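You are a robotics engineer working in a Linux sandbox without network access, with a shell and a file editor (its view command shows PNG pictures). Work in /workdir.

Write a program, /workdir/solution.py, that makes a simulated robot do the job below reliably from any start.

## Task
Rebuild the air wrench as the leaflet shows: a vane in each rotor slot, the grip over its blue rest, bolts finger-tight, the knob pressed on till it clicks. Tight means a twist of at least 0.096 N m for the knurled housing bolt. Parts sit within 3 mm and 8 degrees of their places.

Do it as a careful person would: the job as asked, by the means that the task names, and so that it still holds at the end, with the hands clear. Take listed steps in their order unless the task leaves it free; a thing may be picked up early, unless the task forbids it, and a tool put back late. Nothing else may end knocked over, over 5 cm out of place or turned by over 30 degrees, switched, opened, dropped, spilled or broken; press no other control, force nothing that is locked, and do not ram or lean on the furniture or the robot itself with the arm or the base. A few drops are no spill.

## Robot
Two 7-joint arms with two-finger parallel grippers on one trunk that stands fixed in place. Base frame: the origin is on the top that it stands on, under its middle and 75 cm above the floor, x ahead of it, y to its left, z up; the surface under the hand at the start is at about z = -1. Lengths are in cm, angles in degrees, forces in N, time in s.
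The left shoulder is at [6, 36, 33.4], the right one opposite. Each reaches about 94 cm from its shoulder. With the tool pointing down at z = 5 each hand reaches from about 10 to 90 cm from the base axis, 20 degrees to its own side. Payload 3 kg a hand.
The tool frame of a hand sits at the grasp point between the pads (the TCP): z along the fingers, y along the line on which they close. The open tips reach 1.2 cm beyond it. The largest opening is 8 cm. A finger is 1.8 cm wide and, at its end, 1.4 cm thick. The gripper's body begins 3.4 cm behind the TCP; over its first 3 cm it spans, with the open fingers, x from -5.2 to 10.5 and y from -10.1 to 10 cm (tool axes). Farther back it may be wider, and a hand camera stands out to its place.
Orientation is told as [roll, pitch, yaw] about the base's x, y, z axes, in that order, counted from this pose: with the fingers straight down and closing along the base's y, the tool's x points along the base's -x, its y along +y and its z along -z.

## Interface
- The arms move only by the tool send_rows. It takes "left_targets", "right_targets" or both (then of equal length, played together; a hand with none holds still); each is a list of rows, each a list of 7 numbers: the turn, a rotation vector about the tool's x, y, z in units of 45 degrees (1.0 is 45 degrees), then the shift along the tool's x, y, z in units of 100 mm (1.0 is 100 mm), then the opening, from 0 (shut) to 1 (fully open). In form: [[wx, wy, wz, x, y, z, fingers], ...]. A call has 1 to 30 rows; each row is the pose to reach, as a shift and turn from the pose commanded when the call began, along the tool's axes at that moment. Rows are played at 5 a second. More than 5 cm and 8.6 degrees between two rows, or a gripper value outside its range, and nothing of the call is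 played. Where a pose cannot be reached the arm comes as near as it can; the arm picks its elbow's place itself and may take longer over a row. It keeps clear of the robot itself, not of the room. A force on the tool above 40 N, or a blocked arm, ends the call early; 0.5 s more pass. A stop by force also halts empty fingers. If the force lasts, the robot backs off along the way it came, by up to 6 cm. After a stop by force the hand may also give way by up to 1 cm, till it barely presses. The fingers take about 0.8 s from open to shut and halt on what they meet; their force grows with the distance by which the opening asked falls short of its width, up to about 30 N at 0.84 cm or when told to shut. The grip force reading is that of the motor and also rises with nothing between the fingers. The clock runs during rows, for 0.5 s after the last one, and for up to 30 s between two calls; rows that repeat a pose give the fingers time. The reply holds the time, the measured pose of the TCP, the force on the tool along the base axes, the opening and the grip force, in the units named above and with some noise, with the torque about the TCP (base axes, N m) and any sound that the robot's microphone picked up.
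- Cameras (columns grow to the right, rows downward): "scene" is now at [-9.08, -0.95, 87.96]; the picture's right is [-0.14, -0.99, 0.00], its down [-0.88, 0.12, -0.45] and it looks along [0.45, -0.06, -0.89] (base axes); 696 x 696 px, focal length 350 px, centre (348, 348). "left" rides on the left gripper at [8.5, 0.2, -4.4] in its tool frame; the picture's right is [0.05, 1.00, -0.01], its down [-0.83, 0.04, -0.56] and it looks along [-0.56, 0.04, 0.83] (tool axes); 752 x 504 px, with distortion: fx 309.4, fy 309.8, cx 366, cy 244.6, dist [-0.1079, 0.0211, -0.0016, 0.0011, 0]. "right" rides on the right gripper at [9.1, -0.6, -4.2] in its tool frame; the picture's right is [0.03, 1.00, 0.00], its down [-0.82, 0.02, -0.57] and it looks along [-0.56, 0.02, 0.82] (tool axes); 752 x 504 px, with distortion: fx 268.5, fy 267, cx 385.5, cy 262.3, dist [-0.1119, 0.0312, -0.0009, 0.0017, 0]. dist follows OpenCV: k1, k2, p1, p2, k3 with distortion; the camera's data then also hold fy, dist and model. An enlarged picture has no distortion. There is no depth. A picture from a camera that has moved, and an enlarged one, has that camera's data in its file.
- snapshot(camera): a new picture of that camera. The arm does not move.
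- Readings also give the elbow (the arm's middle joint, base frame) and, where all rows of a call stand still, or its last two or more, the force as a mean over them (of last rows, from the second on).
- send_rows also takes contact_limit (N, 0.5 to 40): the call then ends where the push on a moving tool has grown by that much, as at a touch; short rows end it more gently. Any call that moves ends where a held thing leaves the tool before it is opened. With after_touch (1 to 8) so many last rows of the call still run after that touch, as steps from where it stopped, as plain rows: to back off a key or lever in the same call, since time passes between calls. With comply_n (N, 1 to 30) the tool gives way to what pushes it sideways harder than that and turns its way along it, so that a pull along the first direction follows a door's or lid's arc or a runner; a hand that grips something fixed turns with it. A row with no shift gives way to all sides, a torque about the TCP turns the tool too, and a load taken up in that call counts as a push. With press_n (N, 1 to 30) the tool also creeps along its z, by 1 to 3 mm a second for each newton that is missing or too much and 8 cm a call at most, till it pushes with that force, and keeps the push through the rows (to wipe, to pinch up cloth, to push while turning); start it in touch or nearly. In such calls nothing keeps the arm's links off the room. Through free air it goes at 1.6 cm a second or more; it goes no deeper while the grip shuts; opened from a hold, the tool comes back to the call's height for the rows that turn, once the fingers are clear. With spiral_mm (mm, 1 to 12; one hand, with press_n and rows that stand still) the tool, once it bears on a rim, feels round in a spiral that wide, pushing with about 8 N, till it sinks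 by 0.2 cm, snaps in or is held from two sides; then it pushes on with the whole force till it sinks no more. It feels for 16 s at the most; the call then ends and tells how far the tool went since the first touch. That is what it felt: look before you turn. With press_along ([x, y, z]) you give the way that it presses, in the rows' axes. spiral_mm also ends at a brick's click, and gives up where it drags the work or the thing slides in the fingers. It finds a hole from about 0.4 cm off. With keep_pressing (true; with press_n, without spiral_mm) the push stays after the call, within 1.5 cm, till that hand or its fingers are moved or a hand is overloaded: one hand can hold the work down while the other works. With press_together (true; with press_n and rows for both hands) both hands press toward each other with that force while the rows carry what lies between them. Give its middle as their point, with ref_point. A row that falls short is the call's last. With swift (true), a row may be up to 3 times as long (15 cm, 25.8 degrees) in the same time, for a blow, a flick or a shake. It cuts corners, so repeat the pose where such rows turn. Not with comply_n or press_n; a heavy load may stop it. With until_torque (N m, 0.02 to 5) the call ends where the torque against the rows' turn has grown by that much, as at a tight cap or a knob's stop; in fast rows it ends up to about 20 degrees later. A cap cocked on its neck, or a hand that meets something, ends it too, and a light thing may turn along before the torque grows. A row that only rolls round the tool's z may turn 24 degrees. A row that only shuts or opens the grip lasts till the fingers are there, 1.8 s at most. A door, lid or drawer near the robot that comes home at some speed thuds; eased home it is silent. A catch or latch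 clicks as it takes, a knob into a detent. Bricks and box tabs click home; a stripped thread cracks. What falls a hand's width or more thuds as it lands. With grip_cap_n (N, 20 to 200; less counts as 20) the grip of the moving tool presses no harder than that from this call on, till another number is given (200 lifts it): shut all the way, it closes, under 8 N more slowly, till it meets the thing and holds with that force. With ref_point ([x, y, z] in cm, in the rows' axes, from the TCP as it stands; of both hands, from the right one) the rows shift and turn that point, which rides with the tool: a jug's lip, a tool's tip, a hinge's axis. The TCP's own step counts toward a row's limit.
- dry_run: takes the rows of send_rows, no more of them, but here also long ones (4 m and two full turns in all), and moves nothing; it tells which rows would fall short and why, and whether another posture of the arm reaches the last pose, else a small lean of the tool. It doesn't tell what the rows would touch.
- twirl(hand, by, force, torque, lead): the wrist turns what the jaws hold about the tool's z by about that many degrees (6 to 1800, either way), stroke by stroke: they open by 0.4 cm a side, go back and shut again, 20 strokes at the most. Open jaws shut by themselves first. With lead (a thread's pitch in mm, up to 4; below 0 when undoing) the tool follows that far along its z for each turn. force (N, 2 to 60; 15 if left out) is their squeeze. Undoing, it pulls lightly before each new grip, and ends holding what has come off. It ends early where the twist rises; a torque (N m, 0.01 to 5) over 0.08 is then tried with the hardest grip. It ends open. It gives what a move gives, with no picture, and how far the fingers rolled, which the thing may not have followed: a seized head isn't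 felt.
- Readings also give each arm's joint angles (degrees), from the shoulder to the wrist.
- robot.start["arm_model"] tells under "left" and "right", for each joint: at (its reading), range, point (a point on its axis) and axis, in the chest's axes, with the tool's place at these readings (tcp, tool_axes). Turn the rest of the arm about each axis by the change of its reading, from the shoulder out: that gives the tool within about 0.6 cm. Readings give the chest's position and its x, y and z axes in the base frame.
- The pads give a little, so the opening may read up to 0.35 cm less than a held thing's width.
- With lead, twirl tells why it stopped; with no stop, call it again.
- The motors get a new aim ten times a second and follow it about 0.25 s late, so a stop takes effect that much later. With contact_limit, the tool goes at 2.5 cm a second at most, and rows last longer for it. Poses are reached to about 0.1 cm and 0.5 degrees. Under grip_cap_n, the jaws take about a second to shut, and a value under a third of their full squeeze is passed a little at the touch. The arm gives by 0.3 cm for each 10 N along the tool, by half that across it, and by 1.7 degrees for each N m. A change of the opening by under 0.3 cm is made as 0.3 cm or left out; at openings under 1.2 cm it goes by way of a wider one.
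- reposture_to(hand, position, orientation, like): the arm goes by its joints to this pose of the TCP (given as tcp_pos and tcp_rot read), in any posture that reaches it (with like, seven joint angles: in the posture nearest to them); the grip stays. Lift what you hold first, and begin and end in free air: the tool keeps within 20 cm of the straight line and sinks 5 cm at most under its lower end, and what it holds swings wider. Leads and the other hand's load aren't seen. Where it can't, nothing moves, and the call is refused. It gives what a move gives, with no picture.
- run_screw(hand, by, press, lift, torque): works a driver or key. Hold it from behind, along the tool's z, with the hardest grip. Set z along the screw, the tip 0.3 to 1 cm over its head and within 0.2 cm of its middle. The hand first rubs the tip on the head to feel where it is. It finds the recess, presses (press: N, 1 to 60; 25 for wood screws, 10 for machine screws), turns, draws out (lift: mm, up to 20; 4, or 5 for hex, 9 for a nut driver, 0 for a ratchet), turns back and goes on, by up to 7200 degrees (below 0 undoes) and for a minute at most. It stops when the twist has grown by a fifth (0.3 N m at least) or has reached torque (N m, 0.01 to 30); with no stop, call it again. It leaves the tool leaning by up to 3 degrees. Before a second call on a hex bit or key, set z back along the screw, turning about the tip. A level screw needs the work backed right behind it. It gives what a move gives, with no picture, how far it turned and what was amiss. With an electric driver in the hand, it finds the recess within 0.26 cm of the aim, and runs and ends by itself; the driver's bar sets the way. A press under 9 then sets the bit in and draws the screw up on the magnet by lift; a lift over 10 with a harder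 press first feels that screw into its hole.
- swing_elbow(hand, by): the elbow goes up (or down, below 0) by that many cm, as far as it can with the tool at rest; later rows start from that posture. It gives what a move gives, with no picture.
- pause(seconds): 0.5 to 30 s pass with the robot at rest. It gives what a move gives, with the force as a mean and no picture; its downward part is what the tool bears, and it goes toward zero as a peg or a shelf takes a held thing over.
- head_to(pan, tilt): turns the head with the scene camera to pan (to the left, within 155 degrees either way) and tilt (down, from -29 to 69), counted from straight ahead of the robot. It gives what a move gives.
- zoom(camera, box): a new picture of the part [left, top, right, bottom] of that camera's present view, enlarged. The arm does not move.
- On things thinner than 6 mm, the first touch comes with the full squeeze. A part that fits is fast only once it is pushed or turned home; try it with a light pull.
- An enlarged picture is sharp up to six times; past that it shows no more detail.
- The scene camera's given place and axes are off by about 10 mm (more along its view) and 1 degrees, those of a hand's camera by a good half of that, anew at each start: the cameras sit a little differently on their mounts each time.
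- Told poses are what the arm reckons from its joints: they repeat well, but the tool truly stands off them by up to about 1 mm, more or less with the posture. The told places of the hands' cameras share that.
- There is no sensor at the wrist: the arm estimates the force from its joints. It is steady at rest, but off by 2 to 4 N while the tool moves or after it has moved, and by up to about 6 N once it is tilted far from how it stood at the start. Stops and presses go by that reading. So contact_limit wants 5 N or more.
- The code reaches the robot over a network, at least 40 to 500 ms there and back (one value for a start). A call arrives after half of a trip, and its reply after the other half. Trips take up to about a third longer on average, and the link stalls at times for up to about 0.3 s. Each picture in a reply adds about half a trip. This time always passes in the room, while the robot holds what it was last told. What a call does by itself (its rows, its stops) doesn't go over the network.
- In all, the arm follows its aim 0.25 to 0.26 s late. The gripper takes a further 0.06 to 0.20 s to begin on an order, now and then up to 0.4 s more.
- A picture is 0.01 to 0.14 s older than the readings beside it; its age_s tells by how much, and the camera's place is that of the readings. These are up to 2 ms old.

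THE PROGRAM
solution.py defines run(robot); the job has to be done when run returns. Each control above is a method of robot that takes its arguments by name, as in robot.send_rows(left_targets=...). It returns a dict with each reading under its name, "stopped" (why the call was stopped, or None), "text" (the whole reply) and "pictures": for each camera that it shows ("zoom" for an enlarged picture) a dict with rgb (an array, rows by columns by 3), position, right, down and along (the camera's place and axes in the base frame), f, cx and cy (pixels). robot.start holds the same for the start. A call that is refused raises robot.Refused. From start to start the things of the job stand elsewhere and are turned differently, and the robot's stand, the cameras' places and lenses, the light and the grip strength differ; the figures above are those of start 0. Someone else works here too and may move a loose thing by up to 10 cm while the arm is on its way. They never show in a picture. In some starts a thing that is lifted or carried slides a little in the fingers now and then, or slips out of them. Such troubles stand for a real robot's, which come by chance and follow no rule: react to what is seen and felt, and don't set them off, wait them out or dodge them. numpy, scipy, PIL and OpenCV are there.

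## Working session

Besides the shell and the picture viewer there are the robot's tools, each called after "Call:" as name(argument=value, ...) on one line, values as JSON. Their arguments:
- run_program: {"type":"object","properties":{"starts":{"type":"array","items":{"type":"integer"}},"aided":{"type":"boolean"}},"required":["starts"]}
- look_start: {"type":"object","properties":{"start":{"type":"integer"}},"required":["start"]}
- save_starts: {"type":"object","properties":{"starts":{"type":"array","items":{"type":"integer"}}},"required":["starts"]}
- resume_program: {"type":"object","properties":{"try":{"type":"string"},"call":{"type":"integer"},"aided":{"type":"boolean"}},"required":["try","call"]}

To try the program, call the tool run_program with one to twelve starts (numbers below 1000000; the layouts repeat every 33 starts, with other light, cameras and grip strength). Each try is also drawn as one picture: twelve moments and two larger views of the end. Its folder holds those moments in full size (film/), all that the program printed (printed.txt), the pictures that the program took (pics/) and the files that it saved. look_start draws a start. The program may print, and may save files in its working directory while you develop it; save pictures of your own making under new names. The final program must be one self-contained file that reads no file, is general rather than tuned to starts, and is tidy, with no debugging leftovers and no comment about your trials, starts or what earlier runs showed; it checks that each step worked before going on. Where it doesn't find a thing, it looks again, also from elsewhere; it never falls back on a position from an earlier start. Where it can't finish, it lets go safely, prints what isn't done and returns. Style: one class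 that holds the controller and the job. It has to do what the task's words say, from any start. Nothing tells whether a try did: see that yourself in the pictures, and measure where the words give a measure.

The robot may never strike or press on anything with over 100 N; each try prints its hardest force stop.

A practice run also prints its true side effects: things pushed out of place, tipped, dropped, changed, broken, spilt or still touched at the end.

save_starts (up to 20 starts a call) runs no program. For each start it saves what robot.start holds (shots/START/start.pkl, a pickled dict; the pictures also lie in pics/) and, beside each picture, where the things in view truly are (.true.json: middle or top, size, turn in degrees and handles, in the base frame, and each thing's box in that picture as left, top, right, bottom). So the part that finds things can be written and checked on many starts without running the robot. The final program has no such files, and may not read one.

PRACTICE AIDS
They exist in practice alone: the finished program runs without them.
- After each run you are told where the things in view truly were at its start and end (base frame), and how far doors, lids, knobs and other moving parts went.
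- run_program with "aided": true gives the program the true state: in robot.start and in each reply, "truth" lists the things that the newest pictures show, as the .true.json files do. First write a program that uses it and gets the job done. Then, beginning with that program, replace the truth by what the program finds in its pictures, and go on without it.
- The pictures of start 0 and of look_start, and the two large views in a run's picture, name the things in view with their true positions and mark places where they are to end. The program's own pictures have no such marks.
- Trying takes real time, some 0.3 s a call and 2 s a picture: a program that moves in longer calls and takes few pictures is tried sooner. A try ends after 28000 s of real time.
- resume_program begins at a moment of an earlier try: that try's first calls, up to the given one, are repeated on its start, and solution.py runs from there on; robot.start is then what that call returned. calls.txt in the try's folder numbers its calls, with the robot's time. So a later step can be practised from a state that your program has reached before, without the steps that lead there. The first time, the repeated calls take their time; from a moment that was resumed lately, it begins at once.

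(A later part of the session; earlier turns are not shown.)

```bash
cd /workdir; cat src/c_vision.py
```

```text
# ---------------------------------------------------------------- pictures
# A view stands at told.pose @ mount.pose: where the robot says, mended by the calibration.

def make_view(rgb, f, centre, told, mount):
    pixels = rgb[::5, ::5].reshape(-1, 3) + 6.0
    grey = np.median(pixels[np.argsort(np.ptp(pixels, axis=1) / pixels.max(1))[:len(pixels) * 2 // 3]], 0)
    return Record(rgb=rgb, tone=20 * np.sqrt(rgb.astype(np.float32) + 8), f=f, centre=np.array(centre),
                  told=Record(pose=told), mount=mount, grey=grey)


def camera_pose(picture):
    T = pose(*picture['position'])
    T[:3, :3] = Rotation.from_matrix(np.array([picture[k] for k in ('right', 'down', 'along')]).T).as_matrix()
    return T


def eye_of(view):
    return view.told.pose @ view.mount.pose


def project(view, points):
    q = apply(inv(eye_of(view)), points)
    return view.f * q[..., :2] / np.maximum(q[..., 2:], 0.1) + view.centre


def on_plane(view, pixels, z):
    C = eye_of(view)
    rays = np.c_[(pixels - view.centre) / view.f, np.ones(len(pixels))] @ C[:3, :3].T
    return C[:3, 3] + rays * (z - C[2, 3]) / rays[:, 2:]


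def sample(image, pixels, how=cv2.INTER_LINEAR):
    return cv2.remap(image, pixels.astype(np.float32), None, how)


def stitch(tiles, f=1500):
    spans = np.array([(np.array([[0, 0], t.rgb.shape[1::-1]]) - t.centre) / t.f for t in tiles]) * f
    centre = -spans.min((0, 1))
    size = tuple(int(n) - 2 for n in spans.max((0, 1)) + centre)
    total = weight = 0
    for t in tiles:
        warp = np.c_[np.eye(2) * f / t.f, centre - t.centre * f / t.f]
        fade = np.outer(*(np.bartlett(n + 2)[1:-1] for n in t.rgb.shape[:2])).astype(np.float32)
        total = total + cv2.warpAffine(t.rgb * fade[..., None], warp, size)
        weight = weight + cv2.warpAffine(fade, warp, size)
    rgb = (total / (weight[..., None] + 1e-12)).round().astype(np.uint8)
    return make_view(rgb, f, centre, tiles[0].told.pose, tiles[0].mount)


def is_colour(rgb, grey, name):
    """Which pixels have the named colour, judged against the grey of the bench."""
    hue, saturation, value = cv2.split(cv2.cvtColor(((rgb + 6.0) / grey).astype(np.float32), cv2.COLOR_RGB2HSV))
    if name == 'dark':
        return (value < 0.72) & (saturation < 0.4)
    if name == 'steel':
        return saturation < 0.3
    usual, spread = dict(red=(7, 23), yellow=(43, 21), wood=(38, 30), teal=(186, 22), blue=(214, 22))[name]
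    return (abs(wrap(hue - usual)) < spread) & (saturation > (0.17 if name == 'wood' else 0.27))


def colour_share(view, kind, T):
    shares = [is_colour(sample(view.rgb, project(view, apply(T, points))[None]), view.grey, name).mean()
              for name, points in kind.colours.items()]
    return float(np.mean(shares))


def edge_profiles(view, P, directions, reach):
    """Looks across each model edge and rates the picture's edges that lie within reach of it."""
    C = eye_of(view)
    uv = project(view, P)
    inside = ((uv > 4) & (uv < np.array(view.rgb.shape[1::-1]) - 5)).all(1)
    if inside.sum() < 3:
        return None
    P, uv = P[inside], uv[inside]
    scale = view.f / ((P - C[:3, 3]) @ C[:3, 2])
    along = (project(view, P + 0.01 * directions[inside]) - uv) / 0.01
    length = np.minimum(norm(along, axis=1) / scale, 1)
    along = unit(along)
    across = along[:, ::-1] * (-1, 1)
    span = max(reach * scale.mean(), 2.0)
    step = max(0.25, span / 60)
    offsets = np.arange(-span - 3, span + 3, step)
    pixels = uv[:, None] + across[:, None] * offsets[:, None]
    strips = np.array([sample(view.tone, pixels + k * along[:, None], cv2.INTER_CUBIC) for k in range(-2, 3)])
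    slope = norm(gaussian_filter1d(strips.mean(0), 0.9 / step, axis=1, order=1, mode='nearest'), axis=2) / step
    askew = norm(gaussian_filter1d(strips[3:].sum(0) - strips[:2].sum(0), 0.9 / step, axis=1), axis=2) / 6
    rating = slope ** 2 / (slope ** 2 + 12 * askew ** 2 + 9)
    rating[:, 1:-1] *= (slope[:, 1:-1] > slope[:, :-2]) & (slope[:, 1:-1] >= slope[:, 2:])
    rating[:, [0, -1]] = 0
    best = np.argsort(-rating, axis=1)[:, :8]
    pull = np.c_[across, -(across * (uv - view.centre)).sum(1) / view.f] * scale[:, None] @ C[:3, :3].T
    return Record(points=P, pull=pull, offsets=offsets[best], rating=np.take_along_axis(rating, best, 1),
                  length=length, span=np.full(len(P), span))


def loose(owner, shift, turn, about=None):
    """Lets fit() move a pose by about this much, along and about the axes of a given frame."""
    spread = np.r_[np.broadcast_to(shift, 3), np.broadcast_to(turn, 3)] + 1e-5
    return Record(owner=owner, spread=spread, frame=np.eye(4) if about is None else inv(owner.pose) @ about)


def fit(views, parts, freedoms, reach, hiders=()):
    """Moves the freed poses until the parts' edges lie on the pictures' edges.

    Leaves with each part its support: the share of its edges that the pictures bear out.
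    """
    stiffness = np.concatenate([f.spread for f in freedoms]) ** -2.0
    moved = np.zeros(len(stiffness))
    edges = {}
    for span in [*np.geomspace(reach, 0.03, max(2, int(np.log2(reach / 0.03)) + 1)), 0.03]:
        strips, rows, owners = [], [], []
        for part in parts:
            part.support = 0.0
        for view in views:
            C = eye_of(view)
            for index, part in enumerate(parts):
                if (id(view), index) not in edges or any(f.owner is part for f in freedoms):
                    others = [h for h in hiders if h is not part]
                    edges[id(view), index] = seen_edges(part.kind.shape, part.pose, C[:3, 3], others)
                P, directions = edges[id(view), index]
                bare = P[:, 2] > part.buried
                strip = edge_profiles(view, P[bare], directions[bare], max(span, part.kind.roughness))
                if strip is None:
                    continue
                J = np.zeros((len(strip.points), len(stiffness)))
                for k, f in enumerate(freedoms):
                    if any(f.owner is o for o in (part, view.told, view.mount)):
                        W = (C if f.owner is view.mount else f.owner.pose) @ f.frame
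                        lever = np.radians(np.cross(strip.points - W[:3, 3], strip.pull))
                        sign = 1 if f.owner is part else -1
                        J[:, 6 * k:6 * k + 6] = sign * np.c_[strip.pull @ W[:3, :3], lever @ W[:3, :3]]
                strips.append(strip)
                rows.append(J)
                owners.append(np.full(len(J), index))
        if not strips:
            return
        J, owners = np.vstack(rows), np.concatenate(owners)
        offsets, rating, length, spans = (np.concatenate([getattr(s, k) for s in strips])
                                          for k in ('offsets', 'rating', 'length', 'span'))
        step = np.zeros(len(stiffness))
        for narrowing in np.geomspace(0.7, 0.17, 20):
            width = np.maximum(spans * narrowing, 0.6)
            miss = offsets - (J @ step)[:, None]
            odds = rating * np.exp(-0.5 * (miss / width[:, None]) ** 2)
            total = odds.sum(1)
            weight = length * total / (total + 0.3) / (1 + width ** 2)
            miss = (odds * miss).sum(1) / (total + 1e-9)
            step += np.linalg.solve(J.T @ (J * weight[:, None]) + np.diag(stiffness),
                                    J.T @ (weight * miss) - stiffness * (moved + step))
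        moved += step
        for f, s in zip(freedoms, step.reshape(-1, 6)):
            f.owner.pose = f.owner.pose @ f.frame @ twist(s[:3], s[3:]) @ inv(f.frame)
        for index, part in enumerate(parts):
            own = length * (owners == index)
            part.support = float(own @ odds.max(1) / (own.sum() + 3))


def find_turn(views, part, hiders=()):
    """Turns a round part about its axis to where its holes or slots show."""
    P, directions = seen_edges(part.kind.shape, np.eye(4), np.array([0, 0, 60.0]))
    telling = abs((unit(P * (1, 1, 0)) * directions).sum(1)) > 0.3
    telling &= P[:, 2] > P[telling, 2].max() - 0.05
    turns = np.array([part.pose @ pose(yaw=a) for a in np.arange(-part.kind.period / 2, part.kind.period / 2, 0.5)])
    P, Q = apply(turns, P[telling]), apply(turns, P[telling] + 0.01 * directions[telling])
    score = 0
    for view in views:
        uv = project(view, P)
        across = unit(project(view, Q) - uv)[..., ::-1] * (-1, 1)
        across *= max(1.0, 0.04 * view.f / norm(eye_of(view)[:3, 3] - part.pose[:3, 3]))
        tone = cv2.GaussianBlur(view.tone, (0, 0), 1)
        contrast = norm(sample(tone, uv + across) - sample(tone, uv - across), axis=2)
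        score = score + (contrast / (contrast + 15)).mean(1)
    part.pose = turns[np.argmax(score)]


def vote(view, kind, poses, mask, cell, buried):
    """Lets the edges within the mask vote for where on the bench each of the poses may stand."""
    C = eye_of(view)
    zoom = min(1.0, 1.3 * (C[2, 3] - poses[0][2, 3]) / view.f / cell)
    tone = cv2.GaussianBlur(cv2.resize(view.tone, None, fx=zoom, fy=zoom, interpolation=cv2.INTER_AREA), (0, 0), 0.7)
    gx, gy = (cv2.Scharr(tone, cv2.CV_32F, *order).astype(np.int16) for order in ((1, 0), (0, 1)))
    mask = cv2.resize(mask.astype(np.uint8), tone.shape[1::-1], interpolation=cv2.INTER_NEAREST)
    v, u = np.nonzero(cv2.Canny(gx, gy, 90, 170, L2gradient=True) * mask)
    if len(u) < 10:
        return []
    channel = np.hypot(gx[v, u], gy[v, u]).argmax(1)
    across = unit(np.c_[gx[v, u, channel], gy[v, u, channel]].astype(float))
    xy = ((np.c_[u, v] + 0.5) / zoom - 0.5 - view.centre) / view.f
    planes = (unit(np.c_[across, -(across * xy).sum(1)]) @ C[:3, :3].T).astype(np.float32)
    rays = np.c_[xy, np.ones(len(xy))] @ C[:3, :3].T
    slopes = rays[:, :2] / np.minimum(rays[:, 2:], -0.2)
    ground = C[:2, 3] + slopes * (poses[0][2, 3] - C[2, 3])
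    corner = ground.min(0) - 15
    size = ((ground.max(0) + 15 - corner) / cell).astype(int)
    eye = C[:3, 3] - (*np.median(ground, 0), 0)
    found = []
    for T in poses:
        T = pose(*-T[:2, 3]) @ T
        P, directions = seen_edges(kind.shape, T, eye, every=1 + len(kind.shape.edges) // 300)
        bare = P[:, 2] > buried
        P, directions = P[bare], directions[bare]
        slant = norm(np.cross(directions, unit(eye - P)), axis=1)
        i, j = np.nonzero(abs(planes @ (directions / slant[:, None]).T.astype(np.float32)) < 0.16)
        cells = ((C[:2, 3] + slopes[i] * (P[j, 2:] - C[2, 3]) - P[j, :2] - corner) / cell).astype(int)
        on_grid = ((cells >= 0) & (cells < size)).all(1)
        tally = np.bincount(np.ravel_multi_index(cells[on_grid].T, size), slant[j[on_grid]], size.prod())
        tally = cv2.GaussianBlur(tally.reshape(size).astype(np.float32), (5, 5), 0.8) / slant.sum()
        for _ in range(3 + 60 // len(poses)):
            _, score, _, (b, a) = cv2.minMaxLoc(tally)
            found.append((score, pose(*(corner + cell * np.array([a + 0.5, b + 0.5]))) @ T))
            cv2.circle(tally, (b, a), int(0.8 / cell), 0, -1)
    return sorted(found, key=lambda f: -f[0])


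def make_part(kind, T):
    return Record(kind=kind, pose=T, buried=-np.inf, support=0.0, score=0.0)


def middle(part):
    return apply(part.pose, (0, 0, part.kind.height / 2))


def settle_on_bench(views, part, reach, play=0.05):
    """Fits a part that rests on the bench, or in a holder on it."""
    lean = 6 if part.kind is HOUSING else 2 if part.kind in THIN or lean_of(part.pose) > 45 else 0.5
    frame = pose(*middle(part))
    spread = (1, 1, 0.2 if part.kind is HOUSING else play), (lean, lean, 10)
    fit(views, [part], [loose(part, *spread, frame)], reach)
    if part.kind in (FRONT, REAR, CYLINDER, ROTOR):
        if lean_of(part.pose) < 45:
            find_turn(views, part)
        else:
            fit(views, [part], [loose(part, 0.05, (0.5, 0.5, 20))], 0.4)
        fit(views, [part], [loose(part, *spread, frame)], 0.15)


def all_turns(kind, rests, bench):
    poses = []
    for rest in rests:
        if lean_of(rest) > 45:
            yaws = range(0, 360, 4 if kind in THIN else 6)
        elif kind in (FRONT, REAR, CYLINDER):
            yaws = range(0, 360, 45 if kind is CYLINDER else 360)
        else:
            yaws = range(0, kind.period or 1, 12 if kind in (VANE, ROTOR) else 6)
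        poses += [pose(z=bench, yaw=a) @ rest for a in yaws]
    return poses


def search(view, kind, poses, mask, cell, tries, buried=-np.inf, play=0.05):
    """The likeliest places of a kind of part within the mask, the best first."""
    seeds, found = [], []
    for _, T in vote(view, kind, poses, mask, cell, buried):
        if any(norm(T[:3, 3] - S[:3, 3]) < 0.6 and norm(T[:3, 2] - S[:3, 2]) < 0.3
               and (kind not in (NOSE, HOUSING, VANE) or norm(T[:3, 0] - S[:3, 0]) < 0.5) for S in seeds):
            continue
        if colour_share(view, kind, T) > 0.3:
            seeds.append(T)
        if len(seeds) == tries:
            break
    for T in seeds:
        part = make_part(kind, T)
        part.buried = buried
        settle_on_bench([view], part, 2 * cell, play)
        part.score = part.support * colour_share(view, kind, part.pose)
        found.append(part)
    distinct = []
    for part in sorted(found, key=lambda p: -p.score):
        if all(norm(middle(part) - middle(other)) > 1.5 for other in distinct):
            distinct.append(part)
    return distinct


def patch(view, points):
    """The part of a picture that the hull of the points covers."""
    mask = np.zeros(view.rgb.shape[:2], np.uint8)
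    cv2.fillConvexPoly(mask, cv2.convexHull(np.clip(project(view, points), -9e3, 9e3).astype(np.int32)), 1)
    return mask > 0


def outline(view, part):
    """The part of a picture that a part covers."""
    mask = np.zeros(view.rgb.shape[:2], np.uint8)
    u, v = np.clip(project(view, apply(part.pose, part.kind.shape.skin)), 0, np.array(mask.shape[::-1]) - 1).T
    mask[v.astype(int), u.astype(int)] = 1
    return grow(mask, 0.25 * view.f / norm(eye_of(view)[:3, 3] - middle(part))) > 0


def grow(image, radius):
    size = 2 * int(round(radius)) + 1
    return cv2.dilate(image, cv2.getStructuringElement(cv2.MORPH_ELLIPSE, (size, size)))


def find_parts(view, wanted, mask, bench, fallen):
    """Finds the wanted kinds, the plainest first, so that their edges cannot mislead later on."""
    found = []
    per_cm = view.f / (eye_of(view)[2, 3] - bench)
    for kind in (HOUSING, COVER, CYLINDER, FRONT, REAR, BEARING, KNOB, ROTOR, VANE, BOLT, PIN):
        count = sum(k is kind for k in wanted)
        for rests in (kind.rests[:1], kind.rests[1:]):
            if not count or not rests or (kind in THIN and fallen != (lean_of(rests[0]) > 45)):
                continue
            zone = mask
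            if kind in (VANE, KNOB, BEARING):
                zone = mask & (grow(is_colour(view.rgb, view.grey, 'red').astype(np.uint8), 0.4 * per_cm) > 0)
            buried = bench + HOLDER_HEIGHT if kind in THIN and lean_of(rests[0]) < 45 else -np.inf
            tries = 12 + 4 * count if kind in THIN else 8 + 2 * count
            for part in search(view, kind, all_turns(kind, rests, bench), zone, max(0.06, 2 / per_cm), tries, buried)[:count]:
                if part.score > 0.28:
                    found.append(part)
                    mask = mask & ~outline(view, part)
                    count -= 1
    return found


def find_leaflet(view, bench):
    """The corners of the standing leaflet, from the long bright edge on which it stands."""
    x, y = np.meshgrid(np.arange(-16, 14, 0.2), np.arange(-55, 55, 0.25), indexing='ij')
    light = cv2.GaussianBlur(view.tone.mean(2), (0, 0), 1.5)
    best = 0, None
    for yaw in np.arange(-30, 30, 0.4):
        T = pose(54, 0, bench, yaw)
        flat = sample(light, project(view, apply(T, np.stack([x, y, 0 * x], -1))))
        rise = np.minimum(flat[3:-1], flat[4:]) - flat[:-4]
        rise = np.where(rise > 14, np.minimum(rise, 60), -250)
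        total = np.cumsum(rise, 1)
        run = total - np.minimum.accumulate(total, 1)
        row, end = np.unravel_index(run.argmax(), run.shape)
        start = total[row, :end + 1].argmin()
        if 30 < y[0, end] - y[0, start] < 55 and run[row, end] > best[0]:
            best = run[row, end], apply(T, [(x[row, 0] + back, side, up) for back, up in ((-0.5, 0), (10.3, 30), (22, 0))
                                            for side in (y[0, start] - 1, y[0, end] + 1)])
    return best[1]


def find_wood(view, mask, bench):
    """Points that cover the wooden holders: as high over each spot as their outline allows."""
    wood = cv2.morphologyEx((is_colour(cv2.blur(view.rgb, (3, 3)), view.grey, 'wood') & mask).astype(np.uint8),
                            cv2.MORPH_OPEN, np.ones((3, 3)))
    wood = cv2.morphologyEx(wood, cv2.MORPH_CLOSE, np.ones((21, 21)))
    wood = cv2.morphologyEx(wood, cv2.MORPH_OPEN, np.ones((17, 17)))
    grid = np.stack(np.meshgrid(np.arange(0, 70, 0.15), np.arange(-60, 60, 0.15), bench), -1)[:, :, 0]
    levels = np.linspace(0.7, HOLDER_HEIGHT, 5)
    filled = np.cumprod([sample(wood, project(view, grid + (0, 0, z))) for z in levels], 0).sum(0).astype(int)
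    return grid[filled > 0] + np.outer(levels[np.minimum(filled[filled > 0], 4)], (0, 0, 1))
```

```bash
cd /workdir; cat src/d_robot.py
```

```text
# ---------------------------------------------------------------- the robot at work

ORDER = [BEARING, PIN, FRONT, ROTOR, CYLINDER, *[VANE] * 6, REAR, BEARING, HOUSING, COVER, *[BOLT] * 3, KNOB]
TOUCH = 7


class Mechanic:
    def __init__(self, robot):
        self.robot = robot
        self.reading = robot.start
        self.head = Record(name='scene', lens=robot.start['pictures']['scene'], mount=Record(pose=np.eye(4)))
        self.hands = []
        for name, side in (('right', -1), ('left', 1)):
            hand = Record(name=name, side=side, shoulder=np.array([6, 36 * side, 33.4]), gap=8.0, load=None, post=None,
                          lens=robot.start['pictures'][name], mount=Record(pose=np.eye(4)))
            hand.aim = self.measured(hand)
            hand.bracket = inv(hand.aim) @ camera_pose(hand.lens)
            self.hands.append(hand)
        self.bench = -0.5
        self.leaflet = self.nose = self.wood = None
        self.spare, self.placed = [], []

    # ------------------------------------------------------------ moving

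    def other(self, hand):
        return self.hands[hand is self.hands[0]]

    def measured(self, hand):
        roll, pitch, yaw = self.reading[hand.name + '_tcp_rot']
        return pose(*self.reading[hand.name + '_tcp_pos'], yaw, pitch, roll)

    def rows(self, hand, poses):
        steps = inv(hand.aim) @ np.array(poses)
        rows = np.c_[turn_of(steps) * TOOL_AXES / 45, steps[:, :3, 3] * TOOL_AXES / 10, [hand.gap / 8] * len(steps)]
        return {hand.name + '_targets': rows.tolist()}

    def move(self, hand, *goals, pace=4.0, gap=None, **options):
        """Goes through the goals in straight lines, `pace` cm a row. Tells whether it went unstopped."""
        hand.gap = hand.gap if gap is None else min(gap, 8.0)
        hand.post = None
        poses, at = [], hand.aim
        for goal in goals:
            step = inv(at) @ goal
            count = int(max(norm(step[:3, 3]) / pace, norm(turn_of(step)) / min(8, 4 * pace))) + 1
            poses += [between(at, goal, (k + 1) / count) for k in range(count)]
            at = goal
        poses.append(at)
        for chunk in np.array_split(poses, len(poses) // 21 + 1):
            self.reading = self.robot.send_rows(**self.rows(hand, chunk), **options)
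            hand.aim, now = chunk[-1], self.measured(hand)
            lag = inv(hand.aim) @ now
            if self.reading['stopped'] or norm(lag[:3, 3]) > 0.8 or norm(turn_of(lag)) > 3:
                hand.aim = now
                return False
        hand.aim = between(hand.aim, now, 0.5 if norm(lag[:3, 3]) < 0.2 else 1)
        return True

    def steady(self, hand, goal, tip):
        """Brings the hand to the goal so that a point that it carries is exactly in place.

        The arm leaves out very small steps, so it is sent a little away and back.
        """
        self.move(hand, goal, pace=1)
        for allowed in np.linspace(0.025, 0.06, 8):
            now = self.measured(hand)
            if norm((apply(now @ inv(goal), tip) - tip)[:2]) < allowed and norm(turn_of(now @ inv(goal))) < 14 * allowed:
                break
            self.move(hand, pose(0.2, 0.2, 0.3) @ goal @ pose(yaw=0.8, pitch=0.8, roll=0.8), goal)

    def relief(self, without=None):
        """The heights of all that stands on the bench, widened by each of the margins."""
        heights = np.full(MAP_SIZE, self.bench + (11 if self.wood is None else 0), np.float32)
        x, y = np.indices(MAP_SIZE) * MAP_CELL + MAP_CORNER[:, None, None]
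        heights[(x > 73) | (np.hypot(np.maximum(x - 6, 0), abs(y) - 36) < 8) | ((x < 6) & (abs(y) < 5.5))] = 60
        heights[(x < 16) & (abs(abs(y) - 36) < 10) & (heights < 0.2)] = 0.2
        if self.leaflet is not None:
            foot, other_foot = self.leaflet[:2]
            along = unit(other_foot - foot)
            side = (x - foot[0]) * along[0] + (y - foot[1]) * along[1]
            back = (x - foot[0]) * along[1] - (y - foot[1]) * along[0]
            under = (side > 0) & (side < norm(other_foot - foot)) & (back > 0)
            heights[under] = np.maximum(heights[under], self.bench + np.minimum(2.8 * back[under], 30))
        if self.wood is not None:
            stamp(heights, self.wood)
        for part in [self.nose, *self.spare, *self.placed]:
            if part is not None and part is not without:
                stamp(heights, apply(part.pose, part.kind.shape.skin))
        heights = cv2.morphologyEx(heights, cv2.MORPH_CLOSE, np.ones((3, 3)))
        return [grow(heights, margin / MAP_CELL) for margin in MARGINS]

    def route(self, hand, start, goal, relief, cargo=()):
        """Waypoints that go up, round the arm's own base over all that is in the way, and down."""
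        ends = []
        for H in (start, goal):
            x, y = H[:2, 3] - hand.shoulder[:2]
            easy_yaw = wrist_state(hand, H)[1]
            ends.append([np.hypot(x, y), np.degrees(np.arctan2(y, x)), easy_yaw + wrap(yaw_of(H) - easy_yaw),
                         *turn_of(H @ pose(yaw=-yaw_of(H)))])
        arc = np.array([twist((*hand.shoulder[:2] + polar(radius, bearing), 0), lean) @ pose(yaw=yaw)
                        for radius, bearing, yaw, *lean in np.linspace(*ends, 61)])
        bulk = np.vstack([finger_points(hand.gap), finger_points(2), PALM_POINTS, *cargo])
        needed = np.minimum(shortfall(relief[-1], arc, bulk) + 2.5, 36)
        needed[:6] = np.minimum(needed[:6], start[2, 3] + 10)
        needed[-6:] = np.minimum(needed[-6:], goal[2, 3] + 10)
        arc[:, 2, 3] = np.maximum(needed.max(), np.linspace(start[2, 3], goal[2, 3], len(arc)))
        legs = int(np.clip(max(abs(np.subtract(*ends))[1:3] / (20, 60)) + 1, 1, 6))
        return [*arc[::60 // legs], goal]

    def in_reach(self, hand, poses):
        return 'every row is in reach' in self.robot.dry_run(**self.rows(hand, poses))['text']

    def travel(self, hand, goal, gap=None):
        load = hand.load
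        cargo = [apply(load.pose, thinned(load.part.kind.shape.skin, 0.8))] if load else []
        waypoints = self.route(hand, hand.aim, goal, self.relief(load and load.part), cargo)
        if not self.move(hand, waypoints[0], *waypoints[:-1], *waypoints[-2:], gap=gap, pace=3.5 if load else 4.5):
            raise RuntimeError(f'the {hand.name} arm was stopped on its way')

    def park(self, hand):
        """Takes a hand out of the way of the other one and of the scene camera."""
        if hand.post != 'parked':
            goal = pose(50, 52 * hand.side, 40)
            try:
                self.travel(hand, goal, gap=None if hand.load else 8)
            except RuntimeError:
                self.reading = self.robot.reposture_to(hand=hand.name, position=goal[:3, 3].tolist(), orientation=[0, 0, 0],
                                                       like=[-20 * hand.side, -10, 0, 120, 0, 65, -20 * hand.side])
                hand.aim = self.measured(hand)
            hand.post = 'parked'

    # ------------------------------------------------------------ looking

    def enlarged(self, camera, corners):
        picture = self.robot.zoom(camera=camera.name, box=[int(c) for c in corners])['pictures']['zoom']
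        centre = picture['cx'] - 0.5, picture['cy'] - 0.5
        return make_view(picture['rgb'], picture['f'], centre, camera_pose(picture), camera.mount)

    def photo(self, hand, points):
        """An enlarged picture from a hand's camera that takes in the points."""
        lens = hand.lens
        q = apply(inv(self.measured(hand) @ hand.bracket @ hand.mount.pose), points)
        rays = np.clip(q[:, :2] / np.maximum(q[:, 2:], 0.5), -1.2, 1.2)
        r2 = (rays ** 2).sum(1, keepdims=True)
        k1, k2 = lens.get('dist', (0, 0))[:2]
        uv = lens['f'] * rays * (1 + k1 * r2 + k2 * r2 ** 2) + (lens['cx'], lens['cy'])
        full = np.array(lens['rgb'].shape[1::-1])
        uv = np.clip(uv, 0, full)
        size = full * np.clip(1.1 * (np.ptp(uv, axis=0) / full).max(), 1 / 6, 0.8)
        corner = np.clip((uv.min(0) + uv.max(0) - size) / 2, 0, full - size)
        return self.enlarged(hand, [*corner, *corner + size])

    def overview(self):
        """A sharp picture of the whole bench from the scene camera."""
        for hand in self.hands:
            self.park(hand)
        lens = self.head.lens
        f, centre, size = lens['f'], np.array([lens['cx'], lens['cy']] * 2), len(lens['rgb'])
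        return stitch([self.enlarged(self.head, np.clip(centre + f * np.array([u - 0.22, v - 0.22, u + 0.22, v + 0.22]), 0, size))
                       for v in (-0.13, 0.19) for u in (-0.57, -0.19, 0.19, 0.57)])

    def viewpoint(self, hand, point, yaw, slope, distance, tilt=None):
        """The pose from which a hand's camera looks down at a point, along that yaw and slope."""
        H = pose(yaw=yaw, pitch=slope - 56 if tilt is None else tilt)
        H[:3, 3] = point - distance * pose(yaw=yaw, pitch=slope)[:3, 0] - H[:3, :3] @ hand.bracket[:3, 3]
        return H

    def go_to_first(self, hand, poses):
        """Takes an empty hand to the first of the poses that is free and in reach."""
        relief = self.relief()
        for H in poses:
            if (np.isfinite(strain(hand, H)) and hand_shortfalls(relief, H, 8)[-1] < 0
                    and self.in_reach(hand, self.route(hand, hand.aim, H, relief))):
                self.travel(hand, H, gap=8)
                return True
        return False

    def watch(self, hand):
        """Posts a hand beside the wrench, to show from the side what the other one does."""
        if hand.post != 'watching':
            centre = apply(self.nose.pose, (0, 0, 5))
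            posts = [self.viewpoint(hand, centre, -yaw * hand.side, 19, distance, tilt=-24)
                     for yaw in (110, 100, 120, 90, 130, 80) for distance in (42, 50, 58)]
            if not self.go_to_first(hand, posts):
                raise RuntimeError('there is no place to watch the work from')
            hand.post = 'watching'

    def calibrate(self, hand):
        """Finds how a camera truly sits on its hand, by looking at the nose from several sides."""
        nose, views, sightings = self.nose, [], []
        easy_yaw = wrist_state(hand, nose.pose)[1]
        rim = np.vstack([ring(4.5, 0), ring(4.5, -1)])
        for yaw, slope, distance in ((0, 56, 30), (-100, 56, 19), (-55, 82, 22), (0, 36, 22), (55, 82, 27), (105, 56, 19),
                                     (70, 40, 26), (-30, 70, 19), (-70, 42, 26)):
            if len(views) == 6:
                break
            if not self.go_to_first(hand, [self.viewpoint(hand, nose.pose[:3, 3], easy_yaw + yaw + turn, slope, distance)
                                           for turn in (0, 20, -20)]):
                continue
            around = apply(nose.pose, rim * (1.25 if views else 2.2))
            view = self.photo(hand, around)
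            turns = [nose.pose @ pose(yaw=a) for a in (-3, 0, 3)]
            found = search(view, NOSE, turns, patch(view, around), 0.15, 2, play=1.5)
            if found:
                fit([view], found[:1], [loose(found[0], 1, 2)], 0.3)
            if found and found[0].support > 0.35:
                views.append(view)
                sightings.append(found[0].pose)
                nose.pose = pose(*np.mean(sightings, 0)[:3, 3], yaw_of(sightings[0]))
        if len(views) < 4:
            raise RuntimeError('the nose could not be seen well enough')
        pixels = [project(view, apply(T, rim)) for view, T in zip(views, sightings)]
        rough = nose.pose

        def misses(x):
            hand.mount.pose, nose.pose = twist(x[:3], x[3:6]), rough @ pose(*x[6:])
            return np.concatenate([project(view, apply(nose.pose, rim)) - uv for view, uv in zip(views, pixels)]).ravel()
        misses(least_squares(misses, np.zeros(10), loss='soft_l1', f_scale=2).x)
        fit(views, [nose], [loose(hand.mount, 0.5, 1), loose(nose, 0.5, (0, 0, 1)),
                            *(loose(view.told, 0.02, 0.02) for view in views)], 0.15)
        self.bench = nose.pose[2, 3] - NOSE_HEIGHT

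    def open_bench(self, view):
        """The part of a picture in which loose parts may lie."""
        z = [self.bench]
        mask = patch(view, lattice((0, 71), (-59, 59), (self.bench, self.bench + 7)))
        for x, ys in ((16.3, (25.7, 47)), (16.3, (-47, -25.7)), (5, (-5.5, 5.5)), (9.8, (-3.3, 3.3))):
            mask &= ~patch(view, lattice((-5, x), ys, z))
        if self.leaflet is not None:
            mask &= ~patch(view, self.leaflet)
        for part in [self.nose, *self.placed] if self.nose else []:
            mask &= ~outline(view, part)
        return mask

    def get_to_know_the_bench(self):
        self.reading = self.robot.head_to(pan=0, tilt=64)
        for hand in self.hands:
            self.move(hand, raised(hand.aim, max(0, 36 - hand.aim[2, 3])))
        view = self.overview()
        self.leaflet = find_leaflet(view, self.bench)
        found = search(view, NOSE, all_turns(NOSE, NOSE.rests, self.bench), self.open_bench(view), 0.15, 9)
        if not found or found[0].score < 0.25:
            raise RuntimeError('the nose was not found')
        self.nose = found[0]
        in_picture = self.nose.pose
        for hand in self.hands:
            self.calibrate(hand)
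            self.park(hand)
        eye = view.told.pose
        self.head.mount.pose = inv(eye) @ pose(*self.nose.pose[:3, 3], yaw_of(self.nose.pose) - yaw_of(in_picture)) \
            @ pose(*-in_picture[:3, 3]) @ eye
        fit([view], [self.nose, make_part(BASE_PLATES, np.eye(4))], [loose(self.head.mount, 1.5, 1.5)], 1.5)
        self.leaflet = find_leaflet(view, self.bench)
        self.take_stock(view)

    def missing(self):
        wanted = ORDER[len(self.placed):]
        for part in self.spare:
            del wanted[[k is part.kind for k in wanted].index(True)]
        return wanted

    def take_stock(self, view):
        """Finds all parts that are still to go in: the big ones from above, the thin ones from near by."""
        mask = self.open_bench(view)
        self.spare = [part for part in self.spare if part.kind in THIN]
        self.spare += find_parts(view, [k for k in self.missing() if k not in THIN], mask, self.bench, False)
        if self.wood is None:
            for part in self.spare:
                mask &= ~outline(view, part)
            self.wood = find_wood(view, mask, self.bench)
            tops = self.wood[self.wood[:, 2] > self.bench + 2.5][::40]
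            along = apply(inv(self.nose.pose), tops)
            for spots in (tops[(along[:, 0] < 6) & (along[:, 1] < -6)], tops[(along[:, 0] > 12) & (along[:, 1] < -6)]):
                self.scan(np.median(spots, 0))

    def scan(self, spot, fallen=False):
        """Looks for the missing parts around a spot, with a hand's camera."""
        options = [(hand, self.viewpoint(hand, spot, yaw, slope, 28))
                   for hand in self.hands for yaw in (165, 195, 15, -15) for slope in (56, 42)]
        options.sort(key=lambda option: strain(*option) + self.trespass(*option))
        for hand, H in options:
            self.park(self.other(hand))
            if self.go_to_first(hand, [H]):
                corners = lattice((-4, 4), (-5.5, 5.5), (self.bench - spot[2] + 1, self.bench - spot[2] + 10))
                view = stitch([self.photo(hand, spot + corners + (0, y, 0)) for y in (-8, 0, 8)], 1100)
                mask = cv2.erode((view.rgb.max(2) > 0).astype(np.uint8), np.ones((9, 9))) > 0
                for part in [self.nose, *self.placed, *self.spare]:
                    if fallen or part.kind in THIN:
                        mask &= ~outline(view, part)
                self.spare += find_parts(view, self.missing(), mask, self.bench, fallen)
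                return

    def trespass(self, hand, H):
        """Grows as a hand goes past the wrench into the other arm's room."""
        return np.maximum((self.nose.pose[1, 3] - H[..., 1, 3]) * hand.side, 0) / 20
```

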